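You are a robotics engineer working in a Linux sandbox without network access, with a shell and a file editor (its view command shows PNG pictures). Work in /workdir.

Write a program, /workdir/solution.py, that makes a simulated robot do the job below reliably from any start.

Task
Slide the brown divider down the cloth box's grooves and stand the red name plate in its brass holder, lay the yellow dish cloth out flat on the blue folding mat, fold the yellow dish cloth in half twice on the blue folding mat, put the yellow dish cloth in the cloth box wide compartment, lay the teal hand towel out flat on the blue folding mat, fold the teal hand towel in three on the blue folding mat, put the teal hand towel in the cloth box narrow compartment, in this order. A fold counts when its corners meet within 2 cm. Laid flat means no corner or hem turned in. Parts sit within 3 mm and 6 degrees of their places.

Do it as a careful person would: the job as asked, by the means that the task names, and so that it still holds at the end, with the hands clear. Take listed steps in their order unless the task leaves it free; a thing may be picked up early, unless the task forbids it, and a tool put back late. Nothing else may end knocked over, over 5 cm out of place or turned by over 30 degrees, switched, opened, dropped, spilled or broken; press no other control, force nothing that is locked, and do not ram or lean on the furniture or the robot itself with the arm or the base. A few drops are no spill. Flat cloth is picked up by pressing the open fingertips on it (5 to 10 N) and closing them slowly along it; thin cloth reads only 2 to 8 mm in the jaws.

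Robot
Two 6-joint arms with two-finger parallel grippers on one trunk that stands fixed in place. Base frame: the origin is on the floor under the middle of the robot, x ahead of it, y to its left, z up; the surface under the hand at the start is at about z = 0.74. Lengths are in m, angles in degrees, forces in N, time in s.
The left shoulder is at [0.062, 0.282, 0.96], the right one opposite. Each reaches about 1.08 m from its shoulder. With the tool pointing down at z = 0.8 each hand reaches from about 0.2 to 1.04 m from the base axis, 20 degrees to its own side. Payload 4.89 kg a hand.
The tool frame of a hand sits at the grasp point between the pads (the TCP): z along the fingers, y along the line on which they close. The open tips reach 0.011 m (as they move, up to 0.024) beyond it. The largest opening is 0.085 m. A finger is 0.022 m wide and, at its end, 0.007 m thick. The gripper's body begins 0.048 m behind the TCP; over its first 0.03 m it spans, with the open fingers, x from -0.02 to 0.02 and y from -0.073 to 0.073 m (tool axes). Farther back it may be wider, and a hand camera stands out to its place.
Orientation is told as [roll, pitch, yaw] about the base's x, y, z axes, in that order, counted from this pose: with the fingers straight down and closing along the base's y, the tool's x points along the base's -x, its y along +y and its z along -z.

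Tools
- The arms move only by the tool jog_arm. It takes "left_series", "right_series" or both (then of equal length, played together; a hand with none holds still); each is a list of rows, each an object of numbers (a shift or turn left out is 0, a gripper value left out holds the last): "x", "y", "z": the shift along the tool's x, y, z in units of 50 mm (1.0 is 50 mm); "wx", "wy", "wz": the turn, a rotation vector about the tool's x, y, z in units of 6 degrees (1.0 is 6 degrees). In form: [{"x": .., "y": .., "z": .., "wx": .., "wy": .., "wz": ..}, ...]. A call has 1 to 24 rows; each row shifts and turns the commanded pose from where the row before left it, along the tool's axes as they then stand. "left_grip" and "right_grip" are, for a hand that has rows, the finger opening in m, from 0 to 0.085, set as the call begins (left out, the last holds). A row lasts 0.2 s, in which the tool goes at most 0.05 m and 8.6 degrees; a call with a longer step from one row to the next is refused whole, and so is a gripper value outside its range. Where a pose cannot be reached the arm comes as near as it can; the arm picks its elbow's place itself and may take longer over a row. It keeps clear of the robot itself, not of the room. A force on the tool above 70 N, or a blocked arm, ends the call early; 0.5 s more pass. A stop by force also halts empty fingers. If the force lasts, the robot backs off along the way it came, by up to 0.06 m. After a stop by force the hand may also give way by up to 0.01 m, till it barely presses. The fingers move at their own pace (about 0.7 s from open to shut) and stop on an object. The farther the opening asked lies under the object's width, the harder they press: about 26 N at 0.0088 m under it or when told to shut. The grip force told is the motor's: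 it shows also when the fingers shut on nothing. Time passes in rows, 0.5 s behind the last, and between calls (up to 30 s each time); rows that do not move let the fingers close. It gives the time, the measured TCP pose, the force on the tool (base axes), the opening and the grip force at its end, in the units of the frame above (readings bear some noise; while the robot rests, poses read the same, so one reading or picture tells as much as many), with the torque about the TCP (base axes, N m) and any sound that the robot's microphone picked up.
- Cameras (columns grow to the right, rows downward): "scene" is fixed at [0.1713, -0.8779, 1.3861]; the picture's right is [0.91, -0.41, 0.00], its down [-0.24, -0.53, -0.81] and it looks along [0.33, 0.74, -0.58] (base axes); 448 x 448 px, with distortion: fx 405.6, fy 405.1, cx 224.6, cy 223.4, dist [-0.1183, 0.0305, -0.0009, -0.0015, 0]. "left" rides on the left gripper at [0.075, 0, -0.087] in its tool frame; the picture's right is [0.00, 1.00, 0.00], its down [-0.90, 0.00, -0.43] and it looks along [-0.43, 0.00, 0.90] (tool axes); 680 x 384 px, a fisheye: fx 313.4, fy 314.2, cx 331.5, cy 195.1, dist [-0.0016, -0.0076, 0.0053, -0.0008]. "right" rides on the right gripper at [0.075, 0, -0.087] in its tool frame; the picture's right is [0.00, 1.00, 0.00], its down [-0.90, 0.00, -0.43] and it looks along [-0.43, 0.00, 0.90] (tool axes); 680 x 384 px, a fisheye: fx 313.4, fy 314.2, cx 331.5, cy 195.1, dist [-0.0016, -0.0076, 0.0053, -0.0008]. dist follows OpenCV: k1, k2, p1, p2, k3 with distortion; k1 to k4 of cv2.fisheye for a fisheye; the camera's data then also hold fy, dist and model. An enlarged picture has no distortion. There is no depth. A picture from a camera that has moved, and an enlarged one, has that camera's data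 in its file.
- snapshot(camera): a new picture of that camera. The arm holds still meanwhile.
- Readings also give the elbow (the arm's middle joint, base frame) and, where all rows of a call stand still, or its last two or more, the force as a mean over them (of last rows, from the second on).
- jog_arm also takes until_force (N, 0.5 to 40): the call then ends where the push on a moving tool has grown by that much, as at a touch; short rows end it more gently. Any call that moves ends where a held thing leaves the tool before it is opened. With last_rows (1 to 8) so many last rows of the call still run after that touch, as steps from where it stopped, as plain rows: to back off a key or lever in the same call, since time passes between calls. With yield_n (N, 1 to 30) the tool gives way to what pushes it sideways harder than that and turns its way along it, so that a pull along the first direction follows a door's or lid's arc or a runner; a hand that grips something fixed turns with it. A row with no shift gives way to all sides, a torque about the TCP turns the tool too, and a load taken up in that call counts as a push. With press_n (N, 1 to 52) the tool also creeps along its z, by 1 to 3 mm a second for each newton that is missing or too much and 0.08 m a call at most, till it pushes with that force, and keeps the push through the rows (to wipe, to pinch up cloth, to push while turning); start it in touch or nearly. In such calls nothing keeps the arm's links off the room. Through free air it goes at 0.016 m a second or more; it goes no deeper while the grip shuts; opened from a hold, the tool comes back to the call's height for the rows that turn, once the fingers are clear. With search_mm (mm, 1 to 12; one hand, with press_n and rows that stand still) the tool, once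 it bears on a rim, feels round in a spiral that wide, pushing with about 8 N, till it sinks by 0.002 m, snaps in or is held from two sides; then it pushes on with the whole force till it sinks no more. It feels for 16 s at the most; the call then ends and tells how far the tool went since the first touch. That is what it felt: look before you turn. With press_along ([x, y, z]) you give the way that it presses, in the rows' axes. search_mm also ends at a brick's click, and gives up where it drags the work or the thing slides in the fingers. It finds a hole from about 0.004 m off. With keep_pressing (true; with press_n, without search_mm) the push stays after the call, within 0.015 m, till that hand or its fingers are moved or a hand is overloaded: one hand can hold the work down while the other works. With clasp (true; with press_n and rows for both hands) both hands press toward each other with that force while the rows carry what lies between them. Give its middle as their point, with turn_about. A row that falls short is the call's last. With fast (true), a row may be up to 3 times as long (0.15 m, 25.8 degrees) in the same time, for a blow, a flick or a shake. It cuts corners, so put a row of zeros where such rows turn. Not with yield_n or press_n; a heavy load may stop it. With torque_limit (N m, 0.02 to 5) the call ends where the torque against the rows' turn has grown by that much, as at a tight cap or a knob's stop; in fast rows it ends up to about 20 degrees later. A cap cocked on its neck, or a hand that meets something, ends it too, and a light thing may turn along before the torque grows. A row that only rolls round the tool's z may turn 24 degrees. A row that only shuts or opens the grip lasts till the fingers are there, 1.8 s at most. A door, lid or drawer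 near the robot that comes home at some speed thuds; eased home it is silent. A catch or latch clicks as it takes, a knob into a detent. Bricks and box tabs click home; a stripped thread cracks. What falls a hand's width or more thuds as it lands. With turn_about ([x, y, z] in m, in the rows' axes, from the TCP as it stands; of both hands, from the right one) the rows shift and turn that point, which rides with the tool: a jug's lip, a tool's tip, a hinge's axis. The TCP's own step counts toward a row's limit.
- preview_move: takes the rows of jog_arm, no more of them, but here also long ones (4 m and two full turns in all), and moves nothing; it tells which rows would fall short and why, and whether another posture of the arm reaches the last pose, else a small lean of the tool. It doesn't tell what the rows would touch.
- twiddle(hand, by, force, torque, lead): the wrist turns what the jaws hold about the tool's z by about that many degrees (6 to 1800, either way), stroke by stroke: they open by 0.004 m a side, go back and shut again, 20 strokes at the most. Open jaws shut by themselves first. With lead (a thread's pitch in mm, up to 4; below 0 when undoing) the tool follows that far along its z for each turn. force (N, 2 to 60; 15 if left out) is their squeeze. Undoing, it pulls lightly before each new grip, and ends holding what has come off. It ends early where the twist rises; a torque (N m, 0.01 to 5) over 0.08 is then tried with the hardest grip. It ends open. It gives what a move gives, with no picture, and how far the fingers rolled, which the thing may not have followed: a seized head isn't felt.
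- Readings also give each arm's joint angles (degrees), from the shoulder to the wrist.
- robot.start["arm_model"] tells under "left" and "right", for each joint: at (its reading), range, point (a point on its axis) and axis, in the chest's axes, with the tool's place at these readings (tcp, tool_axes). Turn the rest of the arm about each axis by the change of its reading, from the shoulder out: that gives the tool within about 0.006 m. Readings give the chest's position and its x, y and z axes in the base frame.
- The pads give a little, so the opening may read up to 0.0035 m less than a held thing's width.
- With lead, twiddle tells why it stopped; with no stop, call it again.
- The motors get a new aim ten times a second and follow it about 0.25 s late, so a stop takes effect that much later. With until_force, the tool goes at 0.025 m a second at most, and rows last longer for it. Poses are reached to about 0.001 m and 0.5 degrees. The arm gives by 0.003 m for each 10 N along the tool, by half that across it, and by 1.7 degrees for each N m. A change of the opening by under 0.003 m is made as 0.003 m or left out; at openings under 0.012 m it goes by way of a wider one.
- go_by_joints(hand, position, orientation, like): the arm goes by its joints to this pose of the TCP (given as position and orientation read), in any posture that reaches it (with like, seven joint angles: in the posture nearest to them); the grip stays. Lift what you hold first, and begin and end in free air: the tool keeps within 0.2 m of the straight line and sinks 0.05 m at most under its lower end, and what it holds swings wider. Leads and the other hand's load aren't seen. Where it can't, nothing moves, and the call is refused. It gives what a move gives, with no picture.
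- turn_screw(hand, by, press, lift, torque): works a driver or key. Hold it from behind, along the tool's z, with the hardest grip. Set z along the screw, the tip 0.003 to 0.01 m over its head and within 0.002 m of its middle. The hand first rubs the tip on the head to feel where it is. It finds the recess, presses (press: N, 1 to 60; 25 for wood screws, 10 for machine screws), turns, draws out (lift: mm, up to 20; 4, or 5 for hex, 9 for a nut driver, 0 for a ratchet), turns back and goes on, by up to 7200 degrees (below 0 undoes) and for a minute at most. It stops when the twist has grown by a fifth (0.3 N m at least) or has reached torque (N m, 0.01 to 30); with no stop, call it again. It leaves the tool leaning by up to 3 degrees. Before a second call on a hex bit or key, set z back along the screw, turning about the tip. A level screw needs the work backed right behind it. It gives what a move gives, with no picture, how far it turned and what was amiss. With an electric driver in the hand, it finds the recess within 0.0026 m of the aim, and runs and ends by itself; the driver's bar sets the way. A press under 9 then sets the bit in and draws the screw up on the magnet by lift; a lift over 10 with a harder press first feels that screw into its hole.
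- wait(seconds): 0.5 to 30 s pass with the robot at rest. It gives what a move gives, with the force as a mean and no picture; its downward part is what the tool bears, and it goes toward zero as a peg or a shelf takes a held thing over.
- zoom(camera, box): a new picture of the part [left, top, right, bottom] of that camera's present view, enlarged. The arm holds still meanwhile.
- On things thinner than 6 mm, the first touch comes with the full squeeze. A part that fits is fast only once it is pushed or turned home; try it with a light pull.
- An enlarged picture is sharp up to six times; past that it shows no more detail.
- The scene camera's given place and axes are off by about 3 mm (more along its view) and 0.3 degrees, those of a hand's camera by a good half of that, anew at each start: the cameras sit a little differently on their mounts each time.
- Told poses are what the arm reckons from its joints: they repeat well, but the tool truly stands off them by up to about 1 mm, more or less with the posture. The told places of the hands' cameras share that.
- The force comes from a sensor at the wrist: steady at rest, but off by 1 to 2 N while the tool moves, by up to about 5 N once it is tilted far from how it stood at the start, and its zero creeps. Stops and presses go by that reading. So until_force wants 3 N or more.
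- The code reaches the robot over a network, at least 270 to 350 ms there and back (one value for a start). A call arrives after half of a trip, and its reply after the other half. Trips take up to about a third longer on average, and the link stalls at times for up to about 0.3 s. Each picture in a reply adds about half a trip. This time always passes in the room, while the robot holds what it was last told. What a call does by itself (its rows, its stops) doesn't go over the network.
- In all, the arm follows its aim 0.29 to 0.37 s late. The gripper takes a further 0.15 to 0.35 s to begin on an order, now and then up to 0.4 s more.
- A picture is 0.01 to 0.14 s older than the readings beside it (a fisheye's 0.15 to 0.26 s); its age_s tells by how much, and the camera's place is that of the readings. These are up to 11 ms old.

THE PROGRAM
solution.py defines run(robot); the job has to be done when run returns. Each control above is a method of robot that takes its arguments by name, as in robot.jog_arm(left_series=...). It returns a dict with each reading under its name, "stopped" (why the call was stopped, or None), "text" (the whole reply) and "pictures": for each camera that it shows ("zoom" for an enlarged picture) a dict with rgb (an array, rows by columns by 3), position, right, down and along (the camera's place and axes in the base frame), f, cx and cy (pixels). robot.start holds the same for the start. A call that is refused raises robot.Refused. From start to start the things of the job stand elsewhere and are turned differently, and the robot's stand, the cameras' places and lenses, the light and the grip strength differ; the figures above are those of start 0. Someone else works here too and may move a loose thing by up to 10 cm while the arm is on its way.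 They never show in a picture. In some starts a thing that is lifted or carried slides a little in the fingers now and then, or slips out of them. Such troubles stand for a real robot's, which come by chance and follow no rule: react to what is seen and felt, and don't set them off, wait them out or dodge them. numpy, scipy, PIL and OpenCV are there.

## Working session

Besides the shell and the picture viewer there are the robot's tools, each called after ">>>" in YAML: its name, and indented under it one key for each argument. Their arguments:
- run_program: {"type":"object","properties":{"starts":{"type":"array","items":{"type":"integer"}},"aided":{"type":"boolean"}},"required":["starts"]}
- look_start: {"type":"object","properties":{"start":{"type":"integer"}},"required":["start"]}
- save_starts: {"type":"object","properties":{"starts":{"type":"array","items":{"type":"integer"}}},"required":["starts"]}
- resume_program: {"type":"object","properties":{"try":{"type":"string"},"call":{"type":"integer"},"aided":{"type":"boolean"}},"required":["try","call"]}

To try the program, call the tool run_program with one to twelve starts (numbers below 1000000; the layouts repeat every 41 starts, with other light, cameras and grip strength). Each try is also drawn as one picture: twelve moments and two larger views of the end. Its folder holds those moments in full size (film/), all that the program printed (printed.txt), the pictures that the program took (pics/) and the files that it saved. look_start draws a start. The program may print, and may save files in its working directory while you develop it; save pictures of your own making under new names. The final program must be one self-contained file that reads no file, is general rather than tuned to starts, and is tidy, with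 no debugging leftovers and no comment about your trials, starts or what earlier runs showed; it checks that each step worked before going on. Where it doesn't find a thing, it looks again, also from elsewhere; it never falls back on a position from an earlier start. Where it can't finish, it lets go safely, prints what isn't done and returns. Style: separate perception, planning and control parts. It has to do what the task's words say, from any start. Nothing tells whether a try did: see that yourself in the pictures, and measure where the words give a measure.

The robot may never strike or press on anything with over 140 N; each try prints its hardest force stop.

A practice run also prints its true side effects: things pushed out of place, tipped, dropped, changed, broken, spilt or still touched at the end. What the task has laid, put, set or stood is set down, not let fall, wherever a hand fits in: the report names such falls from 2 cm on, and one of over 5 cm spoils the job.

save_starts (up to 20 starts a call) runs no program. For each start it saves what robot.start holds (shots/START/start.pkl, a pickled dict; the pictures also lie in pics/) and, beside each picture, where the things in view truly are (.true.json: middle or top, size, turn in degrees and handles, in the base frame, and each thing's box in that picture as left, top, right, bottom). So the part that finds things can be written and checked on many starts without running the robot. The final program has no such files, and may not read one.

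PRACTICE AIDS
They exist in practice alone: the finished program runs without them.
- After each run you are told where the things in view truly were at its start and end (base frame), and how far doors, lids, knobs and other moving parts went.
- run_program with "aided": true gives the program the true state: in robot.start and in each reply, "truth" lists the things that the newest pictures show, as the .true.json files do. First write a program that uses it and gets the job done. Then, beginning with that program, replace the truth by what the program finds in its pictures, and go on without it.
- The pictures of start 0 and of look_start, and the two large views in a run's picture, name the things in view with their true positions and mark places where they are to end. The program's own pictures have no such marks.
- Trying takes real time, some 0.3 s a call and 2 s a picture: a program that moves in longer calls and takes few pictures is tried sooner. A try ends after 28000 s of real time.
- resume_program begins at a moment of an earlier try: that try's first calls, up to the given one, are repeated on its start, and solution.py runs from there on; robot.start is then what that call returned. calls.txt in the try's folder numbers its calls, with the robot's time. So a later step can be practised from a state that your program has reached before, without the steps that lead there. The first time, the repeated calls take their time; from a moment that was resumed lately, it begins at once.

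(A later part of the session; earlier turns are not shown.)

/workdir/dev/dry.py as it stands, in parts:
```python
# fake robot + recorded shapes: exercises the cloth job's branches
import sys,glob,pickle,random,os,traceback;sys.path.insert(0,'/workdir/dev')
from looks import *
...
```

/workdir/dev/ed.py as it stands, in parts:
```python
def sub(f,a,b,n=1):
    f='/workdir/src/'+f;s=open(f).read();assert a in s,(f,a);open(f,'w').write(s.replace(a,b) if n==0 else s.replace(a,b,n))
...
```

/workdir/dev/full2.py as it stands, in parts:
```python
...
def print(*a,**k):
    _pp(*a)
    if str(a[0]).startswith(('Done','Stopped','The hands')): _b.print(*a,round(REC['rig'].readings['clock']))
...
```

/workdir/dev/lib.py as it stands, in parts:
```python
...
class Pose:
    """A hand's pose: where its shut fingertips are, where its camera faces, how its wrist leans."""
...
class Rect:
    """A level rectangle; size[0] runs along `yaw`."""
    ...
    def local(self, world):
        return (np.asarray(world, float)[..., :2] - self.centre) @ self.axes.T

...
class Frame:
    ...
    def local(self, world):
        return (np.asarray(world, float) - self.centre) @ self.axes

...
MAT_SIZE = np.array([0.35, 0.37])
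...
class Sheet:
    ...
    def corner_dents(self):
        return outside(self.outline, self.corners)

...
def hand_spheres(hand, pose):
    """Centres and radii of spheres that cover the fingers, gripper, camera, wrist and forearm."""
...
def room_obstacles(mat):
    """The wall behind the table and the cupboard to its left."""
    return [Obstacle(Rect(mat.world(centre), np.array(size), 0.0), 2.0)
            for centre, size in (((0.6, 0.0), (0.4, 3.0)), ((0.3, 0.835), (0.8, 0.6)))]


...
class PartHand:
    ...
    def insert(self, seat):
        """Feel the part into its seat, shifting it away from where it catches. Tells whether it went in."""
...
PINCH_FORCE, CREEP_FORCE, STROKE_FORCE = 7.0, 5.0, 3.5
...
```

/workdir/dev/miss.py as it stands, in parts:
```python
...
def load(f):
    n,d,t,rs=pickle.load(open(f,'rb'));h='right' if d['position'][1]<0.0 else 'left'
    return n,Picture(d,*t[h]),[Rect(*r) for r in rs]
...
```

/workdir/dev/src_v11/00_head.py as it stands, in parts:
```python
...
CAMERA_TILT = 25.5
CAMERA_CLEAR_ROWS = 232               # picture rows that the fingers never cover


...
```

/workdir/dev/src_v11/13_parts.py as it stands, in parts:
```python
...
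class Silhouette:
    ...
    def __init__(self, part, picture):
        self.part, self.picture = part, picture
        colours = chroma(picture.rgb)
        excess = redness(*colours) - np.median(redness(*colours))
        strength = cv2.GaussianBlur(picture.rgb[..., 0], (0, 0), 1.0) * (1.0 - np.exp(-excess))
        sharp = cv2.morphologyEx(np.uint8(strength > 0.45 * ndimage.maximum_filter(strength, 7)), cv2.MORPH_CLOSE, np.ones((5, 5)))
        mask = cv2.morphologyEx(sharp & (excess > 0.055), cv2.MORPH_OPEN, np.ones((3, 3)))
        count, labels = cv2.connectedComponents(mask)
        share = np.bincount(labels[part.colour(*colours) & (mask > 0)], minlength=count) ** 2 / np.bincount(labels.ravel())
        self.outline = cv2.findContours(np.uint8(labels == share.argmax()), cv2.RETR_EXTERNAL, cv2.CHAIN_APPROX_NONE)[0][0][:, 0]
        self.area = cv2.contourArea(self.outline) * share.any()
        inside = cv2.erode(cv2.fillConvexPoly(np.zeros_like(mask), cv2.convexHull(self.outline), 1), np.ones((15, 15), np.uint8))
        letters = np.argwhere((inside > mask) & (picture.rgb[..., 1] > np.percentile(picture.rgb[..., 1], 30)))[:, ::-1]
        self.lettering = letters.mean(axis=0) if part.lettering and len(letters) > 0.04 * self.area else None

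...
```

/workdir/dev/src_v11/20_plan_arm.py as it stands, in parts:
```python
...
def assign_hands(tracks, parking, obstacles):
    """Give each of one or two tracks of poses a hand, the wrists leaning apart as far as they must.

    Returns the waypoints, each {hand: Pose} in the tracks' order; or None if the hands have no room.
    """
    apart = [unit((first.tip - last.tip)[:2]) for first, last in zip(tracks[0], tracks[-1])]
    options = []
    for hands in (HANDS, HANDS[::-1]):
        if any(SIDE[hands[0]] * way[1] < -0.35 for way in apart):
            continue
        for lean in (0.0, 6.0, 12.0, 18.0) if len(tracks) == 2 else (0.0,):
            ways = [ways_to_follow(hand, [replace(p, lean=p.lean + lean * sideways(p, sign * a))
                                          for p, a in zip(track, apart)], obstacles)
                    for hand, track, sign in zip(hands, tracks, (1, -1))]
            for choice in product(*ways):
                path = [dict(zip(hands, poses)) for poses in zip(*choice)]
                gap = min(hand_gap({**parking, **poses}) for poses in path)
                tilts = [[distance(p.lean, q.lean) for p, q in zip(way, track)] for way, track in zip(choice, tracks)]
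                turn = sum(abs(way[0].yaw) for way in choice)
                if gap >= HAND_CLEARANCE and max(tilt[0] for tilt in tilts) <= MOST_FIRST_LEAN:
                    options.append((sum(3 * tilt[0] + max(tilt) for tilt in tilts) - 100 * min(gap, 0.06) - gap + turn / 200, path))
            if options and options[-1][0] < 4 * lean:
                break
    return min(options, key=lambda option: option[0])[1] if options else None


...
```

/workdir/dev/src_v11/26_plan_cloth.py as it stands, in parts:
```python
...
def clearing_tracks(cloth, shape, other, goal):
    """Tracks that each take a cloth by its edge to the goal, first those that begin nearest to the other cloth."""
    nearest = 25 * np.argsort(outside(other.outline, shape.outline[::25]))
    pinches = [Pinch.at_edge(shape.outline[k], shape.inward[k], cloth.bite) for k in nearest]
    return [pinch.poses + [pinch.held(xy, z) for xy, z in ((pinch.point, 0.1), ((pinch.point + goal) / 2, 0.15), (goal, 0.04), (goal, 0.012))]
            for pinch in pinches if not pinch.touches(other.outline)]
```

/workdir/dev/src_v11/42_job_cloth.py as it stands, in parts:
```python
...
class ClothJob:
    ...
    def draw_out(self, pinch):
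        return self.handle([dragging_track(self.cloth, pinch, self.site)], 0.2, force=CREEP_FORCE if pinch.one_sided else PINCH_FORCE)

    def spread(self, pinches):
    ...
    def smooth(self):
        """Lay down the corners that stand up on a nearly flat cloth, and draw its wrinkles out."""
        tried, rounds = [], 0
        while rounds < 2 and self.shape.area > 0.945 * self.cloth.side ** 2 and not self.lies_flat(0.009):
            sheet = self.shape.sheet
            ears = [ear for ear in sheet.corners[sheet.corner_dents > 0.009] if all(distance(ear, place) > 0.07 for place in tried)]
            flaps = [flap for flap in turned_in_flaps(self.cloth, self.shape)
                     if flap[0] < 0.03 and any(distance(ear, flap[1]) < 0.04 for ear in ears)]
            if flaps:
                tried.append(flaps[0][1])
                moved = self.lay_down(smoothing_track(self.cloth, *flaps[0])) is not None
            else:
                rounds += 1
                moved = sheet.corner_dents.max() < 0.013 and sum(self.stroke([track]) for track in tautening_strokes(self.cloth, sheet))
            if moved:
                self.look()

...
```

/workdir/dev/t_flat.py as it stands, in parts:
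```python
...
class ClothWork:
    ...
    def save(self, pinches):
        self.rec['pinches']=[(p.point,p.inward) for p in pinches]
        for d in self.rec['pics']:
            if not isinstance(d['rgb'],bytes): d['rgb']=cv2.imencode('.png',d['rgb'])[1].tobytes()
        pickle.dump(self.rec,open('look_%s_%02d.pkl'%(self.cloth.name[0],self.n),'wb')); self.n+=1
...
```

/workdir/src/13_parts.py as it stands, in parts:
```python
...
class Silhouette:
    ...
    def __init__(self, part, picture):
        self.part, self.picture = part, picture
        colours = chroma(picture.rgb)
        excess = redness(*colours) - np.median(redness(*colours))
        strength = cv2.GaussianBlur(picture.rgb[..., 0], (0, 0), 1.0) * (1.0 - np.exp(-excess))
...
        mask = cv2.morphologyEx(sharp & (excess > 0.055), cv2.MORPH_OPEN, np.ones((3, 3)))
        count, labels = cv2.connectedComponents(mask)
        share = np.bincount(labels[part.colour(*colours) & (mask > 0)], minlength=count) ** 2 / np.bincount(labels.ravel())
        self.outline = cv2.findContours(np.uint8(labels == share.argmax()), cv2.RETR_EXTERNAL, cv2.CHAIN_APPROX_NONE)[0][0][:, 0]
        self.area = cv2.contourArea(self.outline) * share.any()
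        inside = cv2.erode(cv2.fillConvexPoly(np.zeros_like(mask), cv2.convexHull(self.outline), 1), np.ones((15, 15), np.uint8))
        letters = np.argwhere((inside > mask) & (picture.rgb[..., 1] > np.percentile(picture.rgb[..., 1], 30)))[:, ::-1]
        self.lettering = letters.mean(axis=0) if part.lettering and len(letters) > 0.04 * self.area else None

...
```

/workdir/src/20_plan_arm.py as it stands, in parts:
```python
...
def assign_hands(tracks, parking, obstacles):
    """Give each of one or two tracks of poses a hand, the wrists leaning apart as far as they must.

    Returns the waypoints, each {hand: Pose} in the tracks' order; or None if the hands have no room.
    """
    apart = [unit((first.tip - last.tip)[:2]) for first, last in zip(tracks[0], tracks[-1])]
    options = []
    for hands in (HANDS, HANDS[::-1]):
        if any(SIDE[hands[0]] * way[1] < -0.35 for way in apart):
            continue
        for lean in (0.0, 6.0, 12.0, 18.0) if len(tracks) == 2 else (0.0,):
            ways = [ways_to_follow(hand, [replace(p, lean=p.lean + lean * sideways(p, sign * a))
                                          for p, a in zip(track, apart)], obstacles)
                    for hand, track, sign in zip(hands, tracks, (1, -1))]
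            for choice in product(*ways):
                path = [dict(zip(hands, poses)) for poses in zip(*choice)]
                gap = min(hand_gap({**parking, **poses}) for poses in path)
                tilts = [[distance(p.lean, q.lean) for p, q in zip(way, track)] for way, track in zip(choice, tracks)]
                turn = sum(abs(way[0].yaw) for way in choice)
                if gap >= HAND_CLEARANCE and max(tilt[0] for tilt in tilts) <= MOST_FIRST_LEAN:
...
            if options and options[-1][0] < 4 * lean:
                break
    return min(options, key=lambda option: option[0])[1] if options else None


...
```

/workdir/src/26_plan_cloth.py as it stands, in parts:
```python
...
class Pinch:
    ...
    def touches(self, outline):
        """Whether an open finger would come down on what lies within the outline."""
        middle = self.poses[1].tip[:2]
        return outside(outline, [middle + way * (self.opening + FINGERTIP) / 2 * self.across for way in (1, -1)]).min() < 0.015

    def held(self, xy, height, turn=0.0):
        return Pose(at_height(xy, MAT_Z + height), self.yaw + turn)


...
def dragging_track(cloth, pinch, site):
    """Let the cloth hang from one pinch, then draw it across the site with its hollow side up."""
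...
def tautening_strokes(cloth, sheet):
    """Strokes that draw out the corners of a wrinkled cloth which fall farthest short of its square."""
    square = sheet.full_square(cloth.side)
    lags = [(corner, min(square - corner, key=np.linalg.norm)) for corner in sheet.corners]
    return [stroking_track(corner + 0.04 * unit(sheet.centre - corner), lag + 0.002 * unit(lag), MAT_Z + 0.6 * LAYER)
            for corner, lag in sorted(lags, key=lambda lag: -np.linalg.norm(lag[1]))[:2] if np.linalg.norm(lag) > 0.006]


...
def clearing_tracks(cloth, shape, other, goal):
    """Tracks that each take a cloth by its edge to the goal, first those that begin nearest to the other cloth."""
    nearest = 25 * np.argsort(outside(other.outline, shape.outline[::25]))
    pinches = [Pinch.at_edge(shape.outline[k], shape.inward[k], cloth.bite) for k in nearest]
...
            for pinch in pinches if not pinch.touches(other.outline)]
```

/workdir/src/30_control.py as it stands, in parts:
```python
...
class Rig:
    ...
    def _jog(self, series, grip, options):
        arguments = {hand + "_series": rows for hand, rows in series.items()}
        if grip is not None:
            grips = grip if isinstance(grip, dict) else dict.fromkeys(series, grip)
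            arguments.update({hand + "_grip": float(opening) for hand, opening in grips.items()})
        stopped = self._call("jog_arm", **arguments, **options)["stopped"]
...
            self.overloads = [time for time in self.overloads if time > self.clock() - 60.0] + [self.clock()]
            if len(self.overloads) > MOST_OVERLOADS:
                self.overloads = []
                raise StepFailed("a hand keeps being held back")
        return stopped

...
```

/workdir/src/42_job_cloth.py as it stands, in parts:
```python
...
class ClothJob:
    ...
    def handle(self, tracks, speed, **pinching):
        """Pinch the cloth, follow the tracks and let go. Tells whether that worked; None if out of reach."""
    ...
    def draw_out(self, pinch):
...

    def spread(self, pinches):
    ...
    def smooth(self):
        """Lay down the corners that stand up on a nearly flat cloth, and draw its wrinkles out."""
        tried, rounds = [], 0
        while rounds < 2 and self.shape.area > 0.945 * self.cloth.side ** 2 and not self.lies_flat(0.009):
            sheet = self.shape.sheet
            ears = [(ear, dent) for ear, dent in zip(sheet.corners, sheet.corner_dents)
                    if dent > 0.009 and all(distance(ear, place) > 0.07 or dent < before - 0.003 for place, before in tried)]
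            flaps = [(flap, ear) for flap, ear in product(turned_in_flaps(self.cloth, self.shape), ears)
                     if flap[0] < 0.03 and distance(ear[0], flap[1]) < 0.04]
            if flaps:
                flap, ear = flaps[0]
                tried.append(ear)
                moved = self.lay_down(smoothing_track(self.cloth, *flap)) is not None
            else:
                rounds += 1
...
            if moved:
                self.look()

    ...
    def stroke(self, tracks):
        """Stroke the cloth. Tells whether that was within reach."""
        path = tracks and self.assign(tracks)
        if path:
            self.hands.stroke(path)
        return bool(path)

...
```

```bash
cd /workdir; cat > /tmp/e.py <<'EOF'
import sys;sys.path.insert(0,'/workdir/dev')
from ed import *
sub('30_control.py','if stopped and not options:','if stopped and "passed its limit" in stopped:')
sub('00_head.py','CAMERA_CLEAR_ROWS = 232               # picture rows that the fingers never cover\n','')
sub('13_parts.py','''        sharp = cv2.morphologyEx(np.uint8(strength > 0.45 * ndimage.maximum_filter(strength, 7)), cv2.MORPH_CLOSE, np.ones((5, 5)))
''','''        strong = np.uint8(strength > 0.45 * ndimage.maximum_filter(strength, 7))
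        sharp = cv2.morphologyEx(strong, cv2.MORPH_CLOSE, np.ones((5, 5)))
''')
sub('20_plan_arm.py','''                    options.append((sum(3 * tilt[0] + max(tilt) for tilt in tilts) - 100 * min(gap, 0.06) - gap + turn / 200, path))
''','''                    strain = sum(3 * tilt[0] + max(tilt) for tilt in tilts)
                    options.append((strain - 100 * min(gap, 0.06) - gap + turn / 200, path))
''')
sub('26_plan_cloth.py','''    return [pinch.poses + [pinch.held(xy, z) for xy, z in ((pinch.point, 0.1), ((pinch.point + goal) / 2, 0.15), (goal, 0.04), (goal, 0.012))]
            for pinch in pinches if not pinch.touches(other.outline)]''','''    places = ((0.0, 0.1), (0.5, 0.15), (1.0, 0.04), (1.0, 0.012))
    return [pinch.poses + [pinch.held(pinch.point + share * (goal - pinch.point), z) for share, z in places]
            for pinch in pinches if not pinch.touches(other.outline)]''')
sub('42_job_cloth.py','''        return self.handle([dragging_track(self.cloth, pinch, self.site)], 0.2, force=CREEP_FORCE if pinch.one_sided else PINCH_FORCE)
''','''        force = CREEP_FORCE if pinch.one_sided else PINCH_FORCE
        return self.handle([dragging_track(self.cloth, pinch, self.site)], 0.2, force=force)
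''')
sub('42_job_cloth.py','''                moved = sheet.corner_dents.max() < 0.013 and sum(self.stroke([track]) for track in tautening_strokes(self.cloth, sheet))
''','''                strokes = tautening_strokes(self.cloth, sheet) if sheet.corner_dents.max() < 0.013 else []
                moved = sum(self.stroke([track]) for track in strokes)
''')
EOF
python3 /tmp/e.py; dev/build.sh; grep -n -B4 "leant on" runs/0[5-8]*/log.txt | cut -c1-420 | tail -40; grep -n "stopped" dev/log.py; cat src/20_plan_arm.py
```

```text
built
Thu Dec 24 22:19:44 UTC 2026
runs/063_start19/log.txt-118-  #184 jog 3 rows real 2.3 clock 307.3 {} ('l', [0.3692, 0.3226, 1.0], 0.1, [0.3, -0.1], [0.5, -0.3, -0.6], 0.0, 25.9, 0.05) ('r', [0.7905, -0.4494, 0.9245], 0.1, [3.2, 0.2], [0.5, -1.0, -0.3], 0.0201, 0.1, 0.14)  ['hardest press of base, trunk or arm so far: 55 N', 'stops so far: 12']
runs/063_start19/log.txt-119-  #186 jog 3 rows real 1.5 clock 309.5 {} ('l', [0.3687, 0.3227, 0.9998], 0.1, [-0.0, 0.1], [0.7, -0.1, -0.9], 0.0, 25.5, 0.01) ('r', [0.7357, -0.3411, 0.9485], -0.1, [-13.1, -0.1], [-0.1, -0.6, -0.3], 0.0201, 0.1, 0.07)  ['hardest press of base, trunk or arm so far: 55 N', 'stops so far: 12']
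runs/063_start19/log.txt:120:  #188 jog 15 rows real 4.6 clock 315.0 {'right_grip': 0.02} ('l', [0.3689, 0.3229, 0.9998], 0.1, [-0.3, -0.3], [0.4, 0.7, -0.6], 0.0, 25.8, -0.08) ('r', [0.7425, -0.3749, 0.8574], -82.5, [-2.0, -40.9], [0.7, -2.1, 1.1], 0.0201, 0.1, 0.11) stopped in row 15 (right hand): the arm was blocked (forearm on something outside); the commanded pose is now the measured one ['the right forearm lean
runs/063_start19/log.txt:121:  #189 jog 1 rows real 0.9 clock 316.2 {'right_grip': 0.02} ('r', [0.7424, -0.3749, 0.8574], -82.5, [-2.0, -40.9], [0.5, -2.0, 0.6], 0.0201, 0.1, 0.16)  ['the right forearm leant on something, up to 7 N', 'hardest press of base, trunk or arm so far: 55 N', 'stops so far: 13']
runs/063_start19/log.txt:122:  #190 jog 3 rows real 1.0 clock 317.5 {} ('r', [0.7391, -0.3748, 0.8601], -82.4, [-1.5, -41.0], [0.7, -2.0, 0.6], 0.0201, 0.1, 0.16) stopped in row 3 (right hand): the arm was blocked; the commanded pose is now the measured one ['the right forearm leant on something, up to 57 N', 'hardest press of base, trunk or arm so far: 55 N', 'stops so far: 14']
runs/063_start19/log.txt:123:  #191 jog 13 rows real 3.5 clock 322.0 {} ('l', [0.3688, 0.3228, 0.9998], 0.1, [-0.1, 0.1], [0.3, -0.1, -0.5], 0.0, 25.7, 0.02) ('r', [0.6171, -0.3311, 1.1384], -0.1, [8.9, -0.1], [1.0, -1.7, -0.3], 0.0201, 0.0, 0.23)  ['the right forearm leant on something, up to 14 N', 'hardest press of base, trunk or arm so far: 55 N', 'stops so far: 14']
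--
runs/063_start19/log.txt-125-  #195 jog 4 rows real 1.7 clock 326.2 {} ('l', [0.3683, 0.3218, 0.9999], -0.4, [0.4, -0.1], [0.4, 0.0, -0.3], 0.0, 25.7, 0.01) ('r', [0.6444, -0.323, 1.0713], 0.3, [-14.8, 0.1], [-0.2, -0.4, 0.2], 0.0201, 0.1, 0.03)  ['hardest press of base, trunk or arm so far: 55 N', 'stops so far: 14']
runs/063_start19/log.txt-126-  #197 jog 6 rows real 2.3 clock 329.9 {} ('l', [0.3694, 0.322, 0.9998], 0.1, [-0.1, 0.1], [0.0, -0.4, -0.1], 0.0, 26.4, 0.05) ('r', [0.8114, -0.3288, 0.9174], 0.3, [11.0, -0.3], [0.0, -0.7, 0.0], 0.0201, 0.1, 0.12)  ['hardest press of base, trunk or arm so far: 55 N', 'stops so far: 14']
runs/063_start19/log.txt-127-  #199 jog 3 rows real 2.0 clock 333.0 {} ('l', [0.3693, 0.3229, 1.0003], 0.1, [-0.3, -0.3], [0.0, -0.4, -1.4], 0.0, 25.6, 0.08) ('r', [0.7914, -0.4496, 0.9245], -0.1, [3.4, 0.1], [0.3, -0.9, -0.2], 0.0201, 0.0, 0.12)  ['hardest press of base, trunk or arm so far: 55 N', 'stops so far: 14']
runs/063_start19/log.txt-128-  #201 jog 3 rows real 1.8 clock 336.0 {} ('l', [0.3689, 0.3228, 1.0002], 0.1, [-0.0, 0.1], [0.2, 0.2, -0.7], 0.0, 25.7, -0.01) ('r', [0.7367, -0.3425, 0.9491], -0.2, [-13.2, 0.1], [0.0, -0.1, 0.0], 0.0201, 0.1, -0.01)  ['hardest press of base, trunk or arm so far: 55 N', 'stops so far: 14']
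runs/063_start19/log.txt:129:  #203 jog 15 rows real 4.2 clock 342.7 {'right_grip': 0.02} ('l', [0.3689, 0.3227, 1.0002], 0.1, [-0.0, 0.1], [0.3, -0.6, -0.1], 0.0, 26.2, 0.08) ('r', [0.7417, -0.3581, 0.8569], -85.6, [-1.2, -42.7], [0.9, -2.1, 1.7], 0.0201, 0.0, 0.04) stopped in row 15 (right hand): the arm was blocked (forearm on something outside); the commanded pose is now the measured one ['the right forearm leant
runs/063_start19/log.txt-130-  #204 jog 1 rows real 1.4 clock 343.9 {'right_grip': 0.02} ('r', [0.7417, -0.358, 0.8571], -85.6, [-1.2, -42.7], [0.9, -2.0, 0.7], 0.0201, 0.1, 0.15)  ['hardest press of base, trunk or arm so far: 72 N', 'stops so far: 15']
runs/063_start19/log.txt:131:  #205 jog 3 rows real 1.5 clock 346.1 {} ('r', [0.7386, -0.3563, 0.8713], -85.4, [-0.7, -42.7], [0.4, -1.9, 0.9], 0.0201, 0.0, 0.11) stopped in row 3 (right hand): the arm was blocked (forearm on something outside); the commanded pose is now the measured one ['the right forearm leant on something, up to 55 N', 'hardest press of base, trunk or arm so far: 72 N', 'stops so far: 16']
--
runs/077_start23/log.txt-192-  #129 jog 14 rows real 4.0 clock 262.3 {} ('l', [0.6129, 0.2961, 1.165], -0.1, [-10.5, -0.1], [0.4, -0.2, 0.5], 0.0128, 0.1, 0.03) ('r', [0.4174, -0.4281, 0.9999], 0.2, [-0.2, 0.1], [-0.1, 0.1, -0.3], 0.0304, 0.0, -0.01)  
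runs/077_start23/log.txt-193-   C 769,206,4 690,166,21 792,223,41 741,140,-1
runs/077_start23/log.txt-194-  #131 jog 5 rows real 2.6 clock 265.0 {} ('l', [0.657, 0.2985, 0.9566], -0.1, [-22.0, 0.0], [0.7, 0.0, 1.0], 0.0128, 0.1, 0.0) ('r', [0.4175, -0.4282, 0.9999], -0.3, [-0.2, -0.1], [-0.3, 0.3, -0.1], 0.0304, 0.0, -0.02)  
runs/077_start23/log.txt-195-   C 769,206,4 690,166,21 792,223,41 741,140,-1
runs/077_start23/log.txt:196:  #133 jog 17 rows real 2.3 clock 267.8 {} ('l', [0.6686, 0.2922, 0.9531], -0.1, [-19.9, 0.4], [1.4, -0.1, 0.7], 0.0128, 0.0, 0.02) ('r', [0.4175, -0.4281, 0.9999], -0.3, [-0.2, -0.1], [-0.6, 0.4, 0.4], 0.0304, 0.1, -0.04) stopped in row 3 (left hand): the arm was blocked (forearm on something outside); the commanded pose is now the measured one ['the left forearm leant on something, up t
--
runs/077_start23/log.txt-350-  #222 jog 10 rows real 4.0 clock 461.3 {} ('l', [0.6053, 0.2828, 1.1628], -0.4, [-9.3, -0.1], [0.4, -0.4, 0.6], 0.0128, 0.1, 0.07) ('r', [0.417, -0.4276, 1.0], 0.0, [-0.3, -0.0], [0.4, 1.1, 0.1], 0.0304, 0.1, -0.13)  ['hardest press of base, trunk or arm so far: 36 N', 'stops so far: 1']
runs/077_start23/log.txt-351-   C 622,-121,1 612,-175,1 768,53,1 634,11,1
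runs/077_start23/log.txt-352-  #224 jog 5 rows real 2.8 clock 464.0 {} ('l', [0.6534, 0.2832, 0.9399], 0.1, [-20.6, -0.1], [1.2, 0.2, 1.4], 0.0128, 0.1, -0.03) ('r', [0.4166, -0.4288, 1.0004], -0.0, [0.3, -0.2], [0.0, -0.1, 0.1], 0.0304, 0.0, 0.04)  ['hardest press of base, trunk or arm so far: 36 N', 'stops so far: 1']
runs/077_start23/log.txt-353-   C 622,-121,1 612,-175,1 768,53,1 634,11,1
runs/077_start23/log.txt:354:  #226 jog 16 rows real 4.1 clock 467.2 {} ('l', [0.681, 0.2578, 0.9377], -0.7, [-16.6, 0.8], [0.9, 0.2, 0.8], 0.0128, 0.0, -0.01) ('r', [0.4167, -0.4279, 1.0], -0.0, [0.3, -0.2], [-0.1, 0.4, 0.4], 0.0304, 0.1, -0.03) stopped in row 3 (left hand): the arm was blocked (forearm on something outside); the commanded pose is now the measured one ['the left forearm leant on something, up to 212
--
runs/080_start104/log.txt-162-  #208 jog 9 rows real 6.6 clock 345.1 {'until_force': 9.0} ('r', [0.691, -0.3855, 0.8158], -0.3, [-0.0, -0.1], [-0.1, 0.5, 1.5], 0.0, 18.9, -0.07) TOUCH row 9 (right hand): t 
runs/080_start104/log.txt-163-Done: standing the red name plate in its holder
runs/080_start104/log.txt-164-  #209 jog 10 rows real 7.0 clock 348.2 {} ('l', [0.6377, 0.2181, 1.1378], -0.0, [8.8, -0.1], [-0.1, 0.1, -0.6], 0.0, 16.5, -0.03) ('r', [0.3165, -0.3315, 0.9993], -0.3, [-0.3, -0.1], [0.0, 0.5, 0.4], 0.0, 18.1, -0.04)  
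runs/080_start104/log.txt-165-  #211 jog 13 rows real 7.1 clock 352.7 {} ('l', [0.5139, 0.3646, 0.9375], -0.1, [-1.9, 0.1], [1.0, -1.0, -1.0], 0.0, 16.8, 0.13) ('r', [0.3178, -0.3327, 1.0001], 0.2, [0.2, 0.3], [-0.3, 0.5, 0.4], 0.0, 18.3, -0.06)  
runs/080_start104/log.txt:166:  #213 jog 17 rows real 2.1 clock 355.1 {} ('l', [0.6205, 0.3805, 0.9385], -0.2, [4.1, -0.0], [0.3, 0.3, 0.1], 0.0, 16.2, -0.07) ('r', [0.3183, -0.3337, 1.0], 0.2, [0.2, 0.1], [0.0, 0.5, 0.4], 0.0, 18.4, -0.06) stopped in row 5 (left hand): the arm was blocked; the commanded pose is now the measured one ['the left forearm leant on something, up to 67 N', 'stops so far: 1']
runs/080_start104/log.txt:167:  #215 jog 4 rows real 3.8 clock 357.6 {} ('l', [0.4723, 0.3714, 0.9524], -0.2, [-12.6, 0.0], [1.0, -0.2, 0.0], 0.0, 16.0, 0.05) ('r', [0.318, -0.3326, 1.0], 0.2, [0.2, 0.1], [0.2, -0.1, 0.5], 0.0, 18.5, 0.02)  ['the left forearm leant on something, up to 18 N', 'stops so far: 1']
--
runs/080_start105/log.txt-313-  #356 jog 2 rows real 2.1 clock 705.4 {} ('l', [0.5034, 0.4174, 0.9854], -0.2, [-42.3, 0.5], [1.0, 0.0, 0.1], 0.0299, 0.0, 0.01) ('r', [0.4222, -0.4338, 1.0002], 0.2, [-0.1, 0.3], [0.2, -0.2, -0.4], 0.0303, 0.0, 0.06)  
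runs/080_start105/log.txt-314-  #358 jog 2 rows real 1.7 clock 707.4 {} ('l', [0.4668, 0.3699, 0.9917], 0.0, [-45.1, -0.7], [1.4, 0.2, 0.4], 0.0299, 0.0, -0.01) ('r', [0.4222, -0.4338, 1.0003], -0.4, [0.1, -0.2], [0.1, 0.0, -0.2], 0.0303, 0.0, 0.01)  
runs/080_start105/log.txt-315-RISE [-6, 6, 4, 0] peak [13, 24, 24, 21] gap [274, 180, 274]
runs/080_start105/log.txt-316-LOOK 14 y call 359 area 0.082 len [154.  52.  88.  61.] cd [14. -5. 12.  0.] sd [8. 8. 7. 8.] None
runs/080_start105/log.txt:317:  #360 jog 5 rows real 3.8 clock 710.9 {} ('l', [0.6694, 0.3243, 0.9449], -0.1, [-21.3, 0.2], [-0.1, 0.0, -0.6], 0.0299, 0.1, 0.01) ('r', [0.4221, -0.4341, 0.9998], 0.1, [-0.1, 0.2], [-0.2, -0.2, -0.1], 0.0303, 0.1, 0.05) stopped in row 5 (left hand): the arm was blocked; the commanded pose is now the measured one ['the left forearm leant on something, up to 30 N', 'stops so far: 1']
runs/080_start105/log.txt:318:  #362 jog 4 rows real 2.9 clock 713.5 {} ('l', [0.5156, 0.3906, 0.9868], -0.4, [-41.5, 0.2], [1.3, 0.3, 0.2], 0.0299, 0.0, -0.02) ('r', [0.4221, -0.4339, 0.9998], 0.1, [-0.0, 0.2], [-0.3, -0.3, -0.3], 0.0303, 0.0, 0.05)  ['the left forearm leant on something, up to 9 N', 'stops so far: 1']

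# =============================================================================
# Planning: reach, clearance and viewpoints
# =============================================================================

ARM_BASE = {"left": np.array([0.06, 0.42, 0.96]), "right": np.array([0.06, -0.42, 0.96])}
UPPER_ARM, FOREARM, ARM_FOLDED = 0.425, 0.392, 0.165
WRIST_ACROSS, WRIST_AHEAD, WRIST_TO_TCP = 0.127, 0.100, 0.242
WRIST_RANGE, MOST_FIRST_LEAN = 171.0, 19.0
HAND_CLEARANCE, ROOM_CLEARANCE = 0.022, 0.003


def arm_plane(hand, pose):
    """The bearing of the arm's plane, and the distance and height of the forearm's end in it."""
    fingers = pose.axes[:, 2]
    wrist = pose.tip - (TIP_REACH + WRIST_TO_TCP) * fingers - ARM_BASE[hand]
    span = max(np.hypot(wrist[0], wrist[1]), 1.01 * WRIST_ACROSS)
    azimuth = bearing(wrist) + SIDE[hand] * np.degrees(np.arcsin(WRIST_ACROSS / span))
    ahead = unit([-fingers[2], fingers[:2] @ direction(azimuth)])
    return azimuth, np.array([np.sqrt(span ** 2 - WRIST_ACROSS ** 2), wrist[2]]) - WRIST_AHEAD * ahead


def spare_reach(hand, pose):
    """How much farther the arm could stretch or fold at this pose."""
    stretch = np.linalg.norm(arm_plane(hand, pose)[1])
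    return min(UPPER_ARM + FOREARM - stretch, stretch - ARM_FOLDED)


def easing_way(hand, pose):
    """The level direction in which the wrist gains spare reach."""
    return unit((ARM_BASE[hand] - pose.tip)[:2]) * np.sign(np.linalg.norm(arm_plane(hand, pose)[1]) - UPPER_ARM)


def wrist_turn(hand, pose):
    """The angle of the arm's last joint at this pose."""
    azimuth, axes = arm_plane(hand, pose)[0], pose.axes
    ahead = np.cross(axes[:, 2], at_height(direction(azimuth + 90.0), 0.0))
    return wrap(bearing(-ahead @ axes), around=pose.yaw - azimuth)


def sideways(pose, way):
    """The part of a level vector along which the hand can lean with both fingertips staying level."""
    return direction(pose.yaw) * np.clip(2.0 * direction(pose.yaw) @ way, -1.0, 1.0)


def within_reach(hand, pose, spare=0.015, level=False):
    """The pose, leaning as far as the arm needs."""
    way = sideways(pose, easing_way(hand, pose)) if level else easing_way(hand, pose)
    for _ in range(50):
        if spare_reach(hand, pose) >= spare:
            break
        pose = replace(pose, lean=pose.lean + way)
    return pose


@dataclass
class Obstacle:
    footprint: Rect
    top: float


def hand_spheres(hand, pose):
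    """Centres and radii of spheres that cover the fingers, gripper, camera, wrist and forearm."""
    half = pose.opening / 2
    parts = [(0, 0, z, 0.041) for z in (-0.095, -0.135, -0.175, -0.22, -0.262)] + [(0.081, 0, -0.1, 0.03)]
    for side in (1, -1):
        parts += [(0, side * (half + 0.002), 0.015, 0.009), (0, side * (half + 0.004), -0.004, 0.012),
                  (0, side * (half + 0.02), -0.027, 0.016), (0, side * (0.046 + 0.2 * half), -0.061, 0.019)]
    parts = np.array(parts)
    azimuth, end = arm_plane(hand, pose)
    length = np.linalg.norm(end)
    along = (length ** 2 + UPPER_ARM ** 2 - FOREARM ** 2) / (2 * length)
    elbow = along * unit(end) + np.sqrt(max(UPPER_ARM ** 2 - along ** 2, 0.0)) * left_of(unit(end))
    elbow, end = (ARM_BASE[hand] + at_height(point[0] * direction(azimuth), point[1]) for point in (elbow, end))
    bend = end + at_height(WRIST_ACROSS * direction(azimuth - 90.0 * SIDE[hand]), 0.0)
    wrist = pose.tcp - WRIST_TO_TCP * pose.axes[:, 2]
    links = np.vstack([(wrist + bend) / 2, np.linspace(1.15 * bend - 0.15 * end, end, 3), np.linspace(end, elbow, 6)[1:]])
    return (np.vstack([pose.tcp + parts[:, :3] @ pose.axes.T, links]),
            np.r_[parts[:, 3], np.full(len(links) - 1, 0.043), 0.06])


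def hand_gap(poses):
    """The free space between the two hands."""
    if len(poses) < 2:
        return np.inf
    (first, first_radii), (second, second_radii) = (hand_spheres(h, p) for h, p in poses.items())
    return np.min(np.linalg.norm(first[:, None] - second, axis=2) - first_radii[:, None] - second_radii)


def room_gap(hand, pose, obstacles):
    """The free space between a hand and the nearest obstacle."""
    centres, radii = hand_spheres(hand, pose)
    gap = np.inf
    for obstacle in obstacles:
        outside = np.column_stack([np.abs(obstacle.footprint.local(centres)) - obstacle.footprint.size / 2,
                                   centres[:, 2] - obstacle.top])
        gap = min(gap, np.min(np.linalg.norm(outside.clip(0), axis=1) - radii))
    return gap


def ways_to_follow(hand, track, obstacles):
    """The track as the hand can follow it: with the camera on either side, where that is possible."""
    track = [within_reach(hand, pose, spare=0.008, level=pose.opening > 0.0) for pose in track]
    if any(spare_reach(hand, pose) < 0.0 for pose in track):
        return []
    wrist = np.array([wrist_turn(hand, pose) for pose in track])
    ways = [[replace(pose, yaw=pose.yaw + turn) for pose in track]
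            for turn in np.arange(-540.0, 541.0, 180.0) if np.abs(wrist + turn).max() < WRIST_RANGE]
    return [way for way in ways if all(room_gap(hand, pose, obstacles) >= ROOM_CLEARANCE for pose in way)]


def assign_hands(tracks, parking, obstacles):
    """Give each of one or two tracks of poses a hand, the wrists leaning apart as far as they must.

    Returns the waypoints, each {hand: Pose} in the tracks' order; or None if the hands have no room.
    """
    apart = [unit((first.tip - last.tip)[:2]) for first, last in zip(tracks[0], tracks[-1])]
    options = []
    for hands in (HANDS, HANDS[::-1]):
        if any(SIDE[hands[0]] * way[1] < -0.35 for way in apart):
            continue
        for lean in (0.0, 6.0, 12.0, 18.0) if len(tracks) == 2 else (0.0,):
            ways = [ways_to_follow(hand, [replace(p, lean=p.lean + lean * sideways(p, sign * a))
                                          for p, a in zip(track, apart)], obstacles)
                    for hand, track, sign in zip(hands, tracks, (1, -1))]
            for choice in product(*ways):
                path = [dict(zip(hands, poses)) for poses in zip(*choice)]
                gap = min(hand_gap({**parking, **poses}) for poses in path)
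                tilts = [[distance(p.lean, q.lean) for p, q in zip(way, track)] for way, track in zip(choice, tracks)]
                turn = sum(abs(way[0].yaw) for way in choice)
                if gap >= HAND_CLEARANCE and max(tilt[0] for tilt in tilts) <= MOST_FIRST_LEAN:
                    strain = sum(3 * tilt[0] + max(tilt) for tilt in tilts)
                    options.append((strain - 100 * min(gap, 0.06) - gap + turn / 200, path))
            if options and options[-1][0] < 4 * lean:
                break
    return min(options, key=lambda option: option[0])[1] if options else None


def route(starts, goals, clear, obstacles):
    """Waypoints from starts to goals, the fingertips above `clear` and the hands apart on the way."""
    def raised(poses, aside=(0.0, 0.0)):
        poses = {hand: pose.at(max(pose.tip[2], clear)) for hand, pose in poses.items()}
        for hand, way in zip(HANDS, aside):
            if way:
                poses[hand] = replace(poses[hand].shifted((0.0, SIDE[hand] * way)), lean=np.zeros(2))
        return {hand: within_reach(hand, pose, spare=0.004) for hand, pose in poses.items()}

    def margin(poses):
        return min(hand_gap(poses) - HAND_CLEARANCE, *(room_gap(h, p, obstacles) - 0.01 for h, p in poses.items()))

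    enough = min(0.005, margin(raised(starts)) - 0.003, margin(raised(goals)) - 0.003)
    options = []
    for aside in ((0.0, 0.0), (0.04, 0.04), (0.0, 0.12), (0.09, 0.09), (0.0, 0.24), (0.15, 0.15), (-0.06, 0.1)):
        stages = [raised(starts), raised(starts, aside), raised(goals, aside), raised(goals)]
        least = min(margin({hand: first[hand].toward(second[hand], share) for hand in HANDS})
                    for first, second, count in zip(stages, stages[1:], (3, 12, 3))
                    for share in np.linspace(0, 1, count))
        options.append((least, stages + [goals]))
        if least >= enough:
            break
    return max(options, key=lambda option: option[0])[1]


def viewpoint(eye, target, yaw=0.0):
    """The pose that puts the camera at `eye`, the target's row amid those clear of the fingers."""
    ahead = direction(yaw)
    sight = np.degrees(np.arctan2((target - eye)[:2] @ ahead, eye[2] - target[2]))
    pose = Pose(np.zeros(3), yaw, ahead * (CAMERA_TILT - 14.5 - sight))
    return replace(pose, tip=eye + pose.axes @ ([0.0, 0.0, TIP_REACH] - CAMERA_MOUNT))


def reachable_eye(hand, eye, target, obstacles):
    """The camera's place, shifted as far as the arm and the room ask."""
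    back = at_height(easing_way(hand, viewpoint(eye, target)), 0.0)
    for _ in range(60):
        pose = viewpoint(eye, target)
        if spare_reach(hand, pose) >= 0.015 and room_gap(hand, replace(pose, opening=WIDE_OPEN), obstacles) > 0.0:
            break
        eye = eye + 0.01 * back
    return eye


def overhead_viewpoint(hand, target, height, obstacles, back=0.02):
    return viewpoint(reachable_eye(hand, target + [-back, 0.0, height], target, obstacles), target)


def stereo_viewpoints(hand, region, z, obstacles, spread):
    """Three camera places over a region, not in one line, as near to overhead as the arm reaches."""
    target = at_height((region.min(axis=0) + region.max(axis=0)) / 2, z)
    height = float(np.clip(1.32 * np.ptp(region[:, 0]), 0.27, 0.54))
    eye = reachable_eye(hand, target + [0.0, 0.0, height], target, obstacles)
    offsets = spread * height * np.array([[0, 0, 0], [-0.3, SIDE[hand], 0], [-1, 0.1 * SIDE[hand], 0]])
    return [viewpoint(reachable_eye(hand, eye + offset, target, obstacles), target) for offset in offsets]


def nearer_hand(xy):
    return "left" if xy[1] > 0.0 else "right"


def lookouts(likely, obstacles, height, back):
    """Hands and poses from which to search the table, beginning with the likely place."""
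    for xy in (likely, (0.62, 0.1), (0.62, -0.2), (0.62, -0.45), (0.85, -0.3), (0.85, 0.02), (0.6, 0.3), (0.48, 0.02)):
        yield nearer_hand(xy), overhead_viewpoint(nearer_hand(xy), at_height(xy, TABLE_Z), height, obstacles, back)


def calibration_poses(mat):
    """Both hands over the mat's sides, their cameras facing three ways in turn."""
    return [{hand: Pose(at_height(mat.world([-0.06, 0.17 * SIDE[hand]]), TABLE_Z + 0.21), yaw) for hand in HANDS}
            for yaw in (-90.0, 0.0, 90.0)]


def room_obstacles(mat):
    """The wall behind the table and the cupboard to its left."""
    return [Obstacle(Rect(mat.world(centre), np.array(size), 0.0), 2.0)
            for centre, size in (((0.6, 0.0), (0.4, 3.0)), ((0.3, 0.835), (0.8, 0.6)))]


def box_obstacles(box, parts):
    """The walls of the box and the parts that sit in it."""
    walls = [Rect(box.world(way * (box.size - BOX_WALL) / 2), np.where(way, BOX_WALL, box.size), box.yaw)
             for way in np.array([[1, 0], [-1, 0], [0, 1], [0, -1]])]
    return ([Obstacle(wall, BOX_RIM_Z) for wall in walls]
            + [Obstacle(Rect(part.seat(box).centre[:2], part.size[:2], box.yaw), BOX_FLOOR_Z + part.height) for part in parts])


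def parking_pose(hand, mat):
    return Pose(at_height(mat.world([-0.2, 0.3 * SIDE[hand]]), TABLE_Z + 0.26), 0.0)
```

```bash
cd /workdir; grep -c "leant on" runs/*/log.txt | grep -v ":0"; grep -h "leant on" runs/07*/log.txt runs/08*/log.txt | sed 's/.*\(#[0-9]*\) .*clock[^(]*\((.l.[^(]*\).*\(\[.the.*\)/\1 \2 \3/' | cut -c1-260; python3 - <<'EOF'
from PIL import Image
ims=[Image.open(f'/workdir/runs/080_start{s}/pics/000_scene.png').convert('RGB').resize((672,672)) for s in (104,105)]
ls=[Image.open(f'/workdir/runs/080_start{s}/pics/000_left.png').convert('RGB').resize((672,380)) for s in (104,105)]
m=Image.new('RGB',(1344,1052))
for i in range(2): m.paste(ims[i],(672*i,0));m.paste(ls[i],(672*i,672))
m.save('/tmp/m.png')
EOF
sed -n 212,215p runs/080_start104/calls.txt | cut -c1-600
```

```text
runs/018_start2/log.txt:3
runs/035_start17/log.txt:2
runs/035_start19/log.txt:12
runs/063_start19/log.txt:29
runs/077_start23/log.txt:2
runs/080_start104/log.txt:2
runs/080_start105/log.txt:2
#133 ('l', [0.6686, 0.2922, 0.9531], -0.1, [-19.9, 0.4], [1.4, -0.1, 0.7], 0.0128, 0.0, 0.02)  ['the left forearm leant on something, up to 60 N', 'hardest press of base, trunk or arm so far: 36 N', 'stops so far: 1']
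#226 ('l', [0.681, 0.2578, 0.9377], -0.7, [-16.6, 0.8], [0.9, 0.2, 0.8], 0.0128, 0.0, -0.01)  ['the left forearm leant on something, up to 212 N', 'hardest press of base, trunk or arm so far: 135 N', 'stops so far: 2']
#213 ('l', [0.6205, 0.3805, 0.9385], -0.2, [4.1, -0.0], [0.3, 0.3, 0.1], 0.0, 16.2, -0.07)  ['the left forearm leant on something, up to 67 N', 'stops so far: 1']
#215 ('l', [0.4723, 0.3714, 0.9524], -0.2, [-12.6, 0.0], [1.0, -0.2, 0.0], 0.0, 16.0, 0.05)  ['the left forearm leant on something, up to 18 N', 'stops so far: 1']
#360 ('l', [0.6694, 0.3243, 0.9449], -0.1, [-21.3, 0.2], [-0.1, 0.0, -0.6], 0.0299, 0.1, 0.01)  ['the left forearm leant on something, up to 30 N', 'stops so far: 1']
#362 ('l', [0.5156, 0.3906, 0.9868], -0.4, [-41.5, 0.2], [1.3, 0.3, 0.2], 0.0299, 0.0, -0.02)  ['the left forearm leant on something, up to 9 N', 'stops so far: 1']
212 353.1 s zoom
213 355.1 s jog_arm
214 355.4 s zoom
215 357.6 s jog_arm
```

View /tmp/m.png

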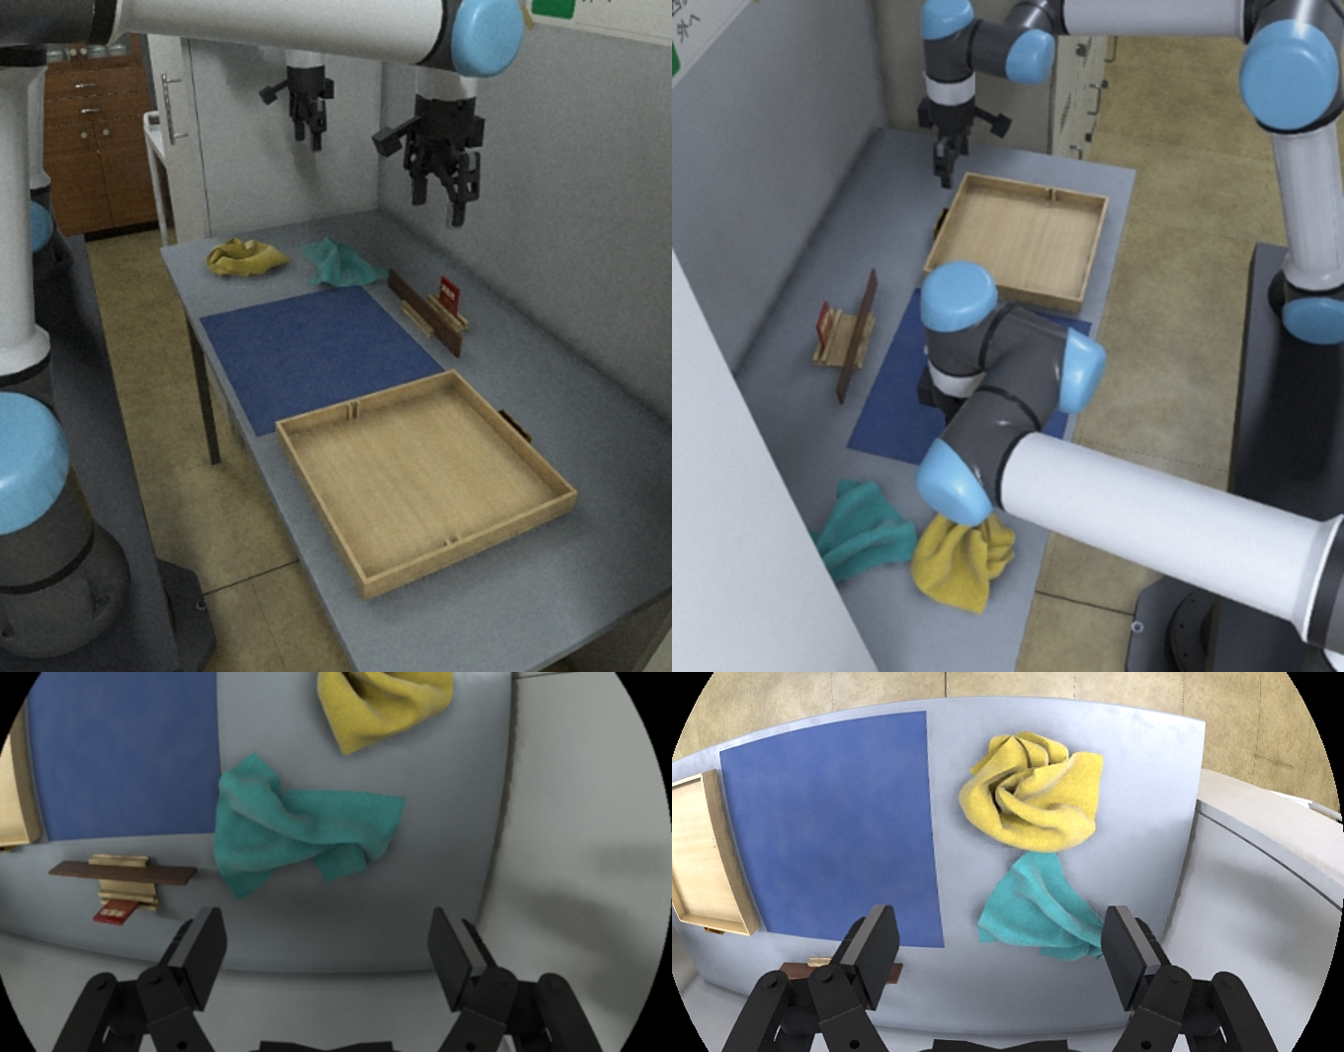

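```bash
cd /workdir; cat > /tmp/c.py <<'EOF'
import sys,json,glob;sys.path.insert(0,'/workdir/dev')
from lib import *
np.set_printoptions(precision=3,suppress=True)
def mat(s):
    t=json.load(open(glob.glob(f'/workdir/shots/{s%41}/pics/*scene*.true.json')[0]))['things']
    m=[x for x in t if 'mat' in x['name']][0];return Rect(np.array(m['top'][:2]),MAT_SIZE,m['yaw']+90)
for s,t,y,l in ((104,[0.6205,0.3805,0.9385],0,[4.1,0]),(104,[0.5139,0.3646,0.9375],0,[-1.9,0]),(105,[0.6694,0.3243,0.9449],0,[-21.3,0.2]),(105,[0.5034,0.4174,0.9854],0,[-42.3,0.5]),(105,[0.4668,0.3699,0.9917],0,[-45.1,0]),(23,[0.6686,0.2922,0.9531],0,[-19.9,.4]),(23,[0.657,0.2985,0.9566],0,[-22,0]),(23,[0.681,0.2578,0.9377],0,[-16.6,.8]),(23,[0.6534,0.2832,0.9399],0,[-20.6,0])):
    m=mat(s);p=Pose(np.array(t),y,np.array(l,float));c,r=hand_spheres('left',p);o=room_obstacles(m)[1]
    g=np.linalg.norm((np.abs(o.footprint.local(c))-o.footprint.size/2).clip(0),axis=1)-r;k=g.argmin()
    print(s,m.centre,m.yaw,'gap',round(g[k],3),k-len(g),'at',m.local(c[k]),c[k,2].round(2),'links',m.local(c[[-6,-1]]).ravel())
EOF
python3 /tmp/c.py; grep -m2 -i "mat" runs/077_start23/log.txt runs/080_start10[45]/log.txt | cut -c1-200
```

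```text
104 [ 0.52 -0.03] 0.0 gap -0.029 -6 at [0.002 0.521] 1.21 links [ 0.002  0.521 -0.352  0.467]
104 [ 0.52 -0.03] 0.0 gap 0.003 -6 at [-0.134  0.504] 1.2 links [-0.134  0.504 -0.475  0.447]
105 [ 0.62 -0.13] 0.0 gap 0.005 -6 at [-0.148  0.576] 1.16 links [-0.148  0.576 -0.472  0.556]
105 [ 0.62 -0.13] 0.0 gap 0.014 -17 at [-0.123  0.549] 0.99 links [-0.425  0.624 -0.702  0.473]
105 [ 0.62 -0.13] 0.0 gap 0.059 -17 at [-0.16   0.502] 1.0 links [-0.456  0.591 -0.762  0.47 ]
23 [ 0.62 -0.13] 0.0 gap -0.007 -6 at [-0.136  0.551] 1.17 links [-0.136  0.551 -0.47   0.55 ]
23 [ 0.62 -0.13] 0.0 gap 0.014 -6 at [-0.157  0.554] 1.17 links [-0.157  0.554 -0.486  0.551]
23 [ 0.62 -0.13] 0.0 gap -0.031 -6 at [-0.103  0.524] 1.16 links [-0.103  0.524 -0.438  0.543]
23 [ 0.62 -0.13] 0.0 gap 0.008 -6 at [-0.151  0.542] 1.15 links [-0.151  0.542 -0.474  0.548]
```

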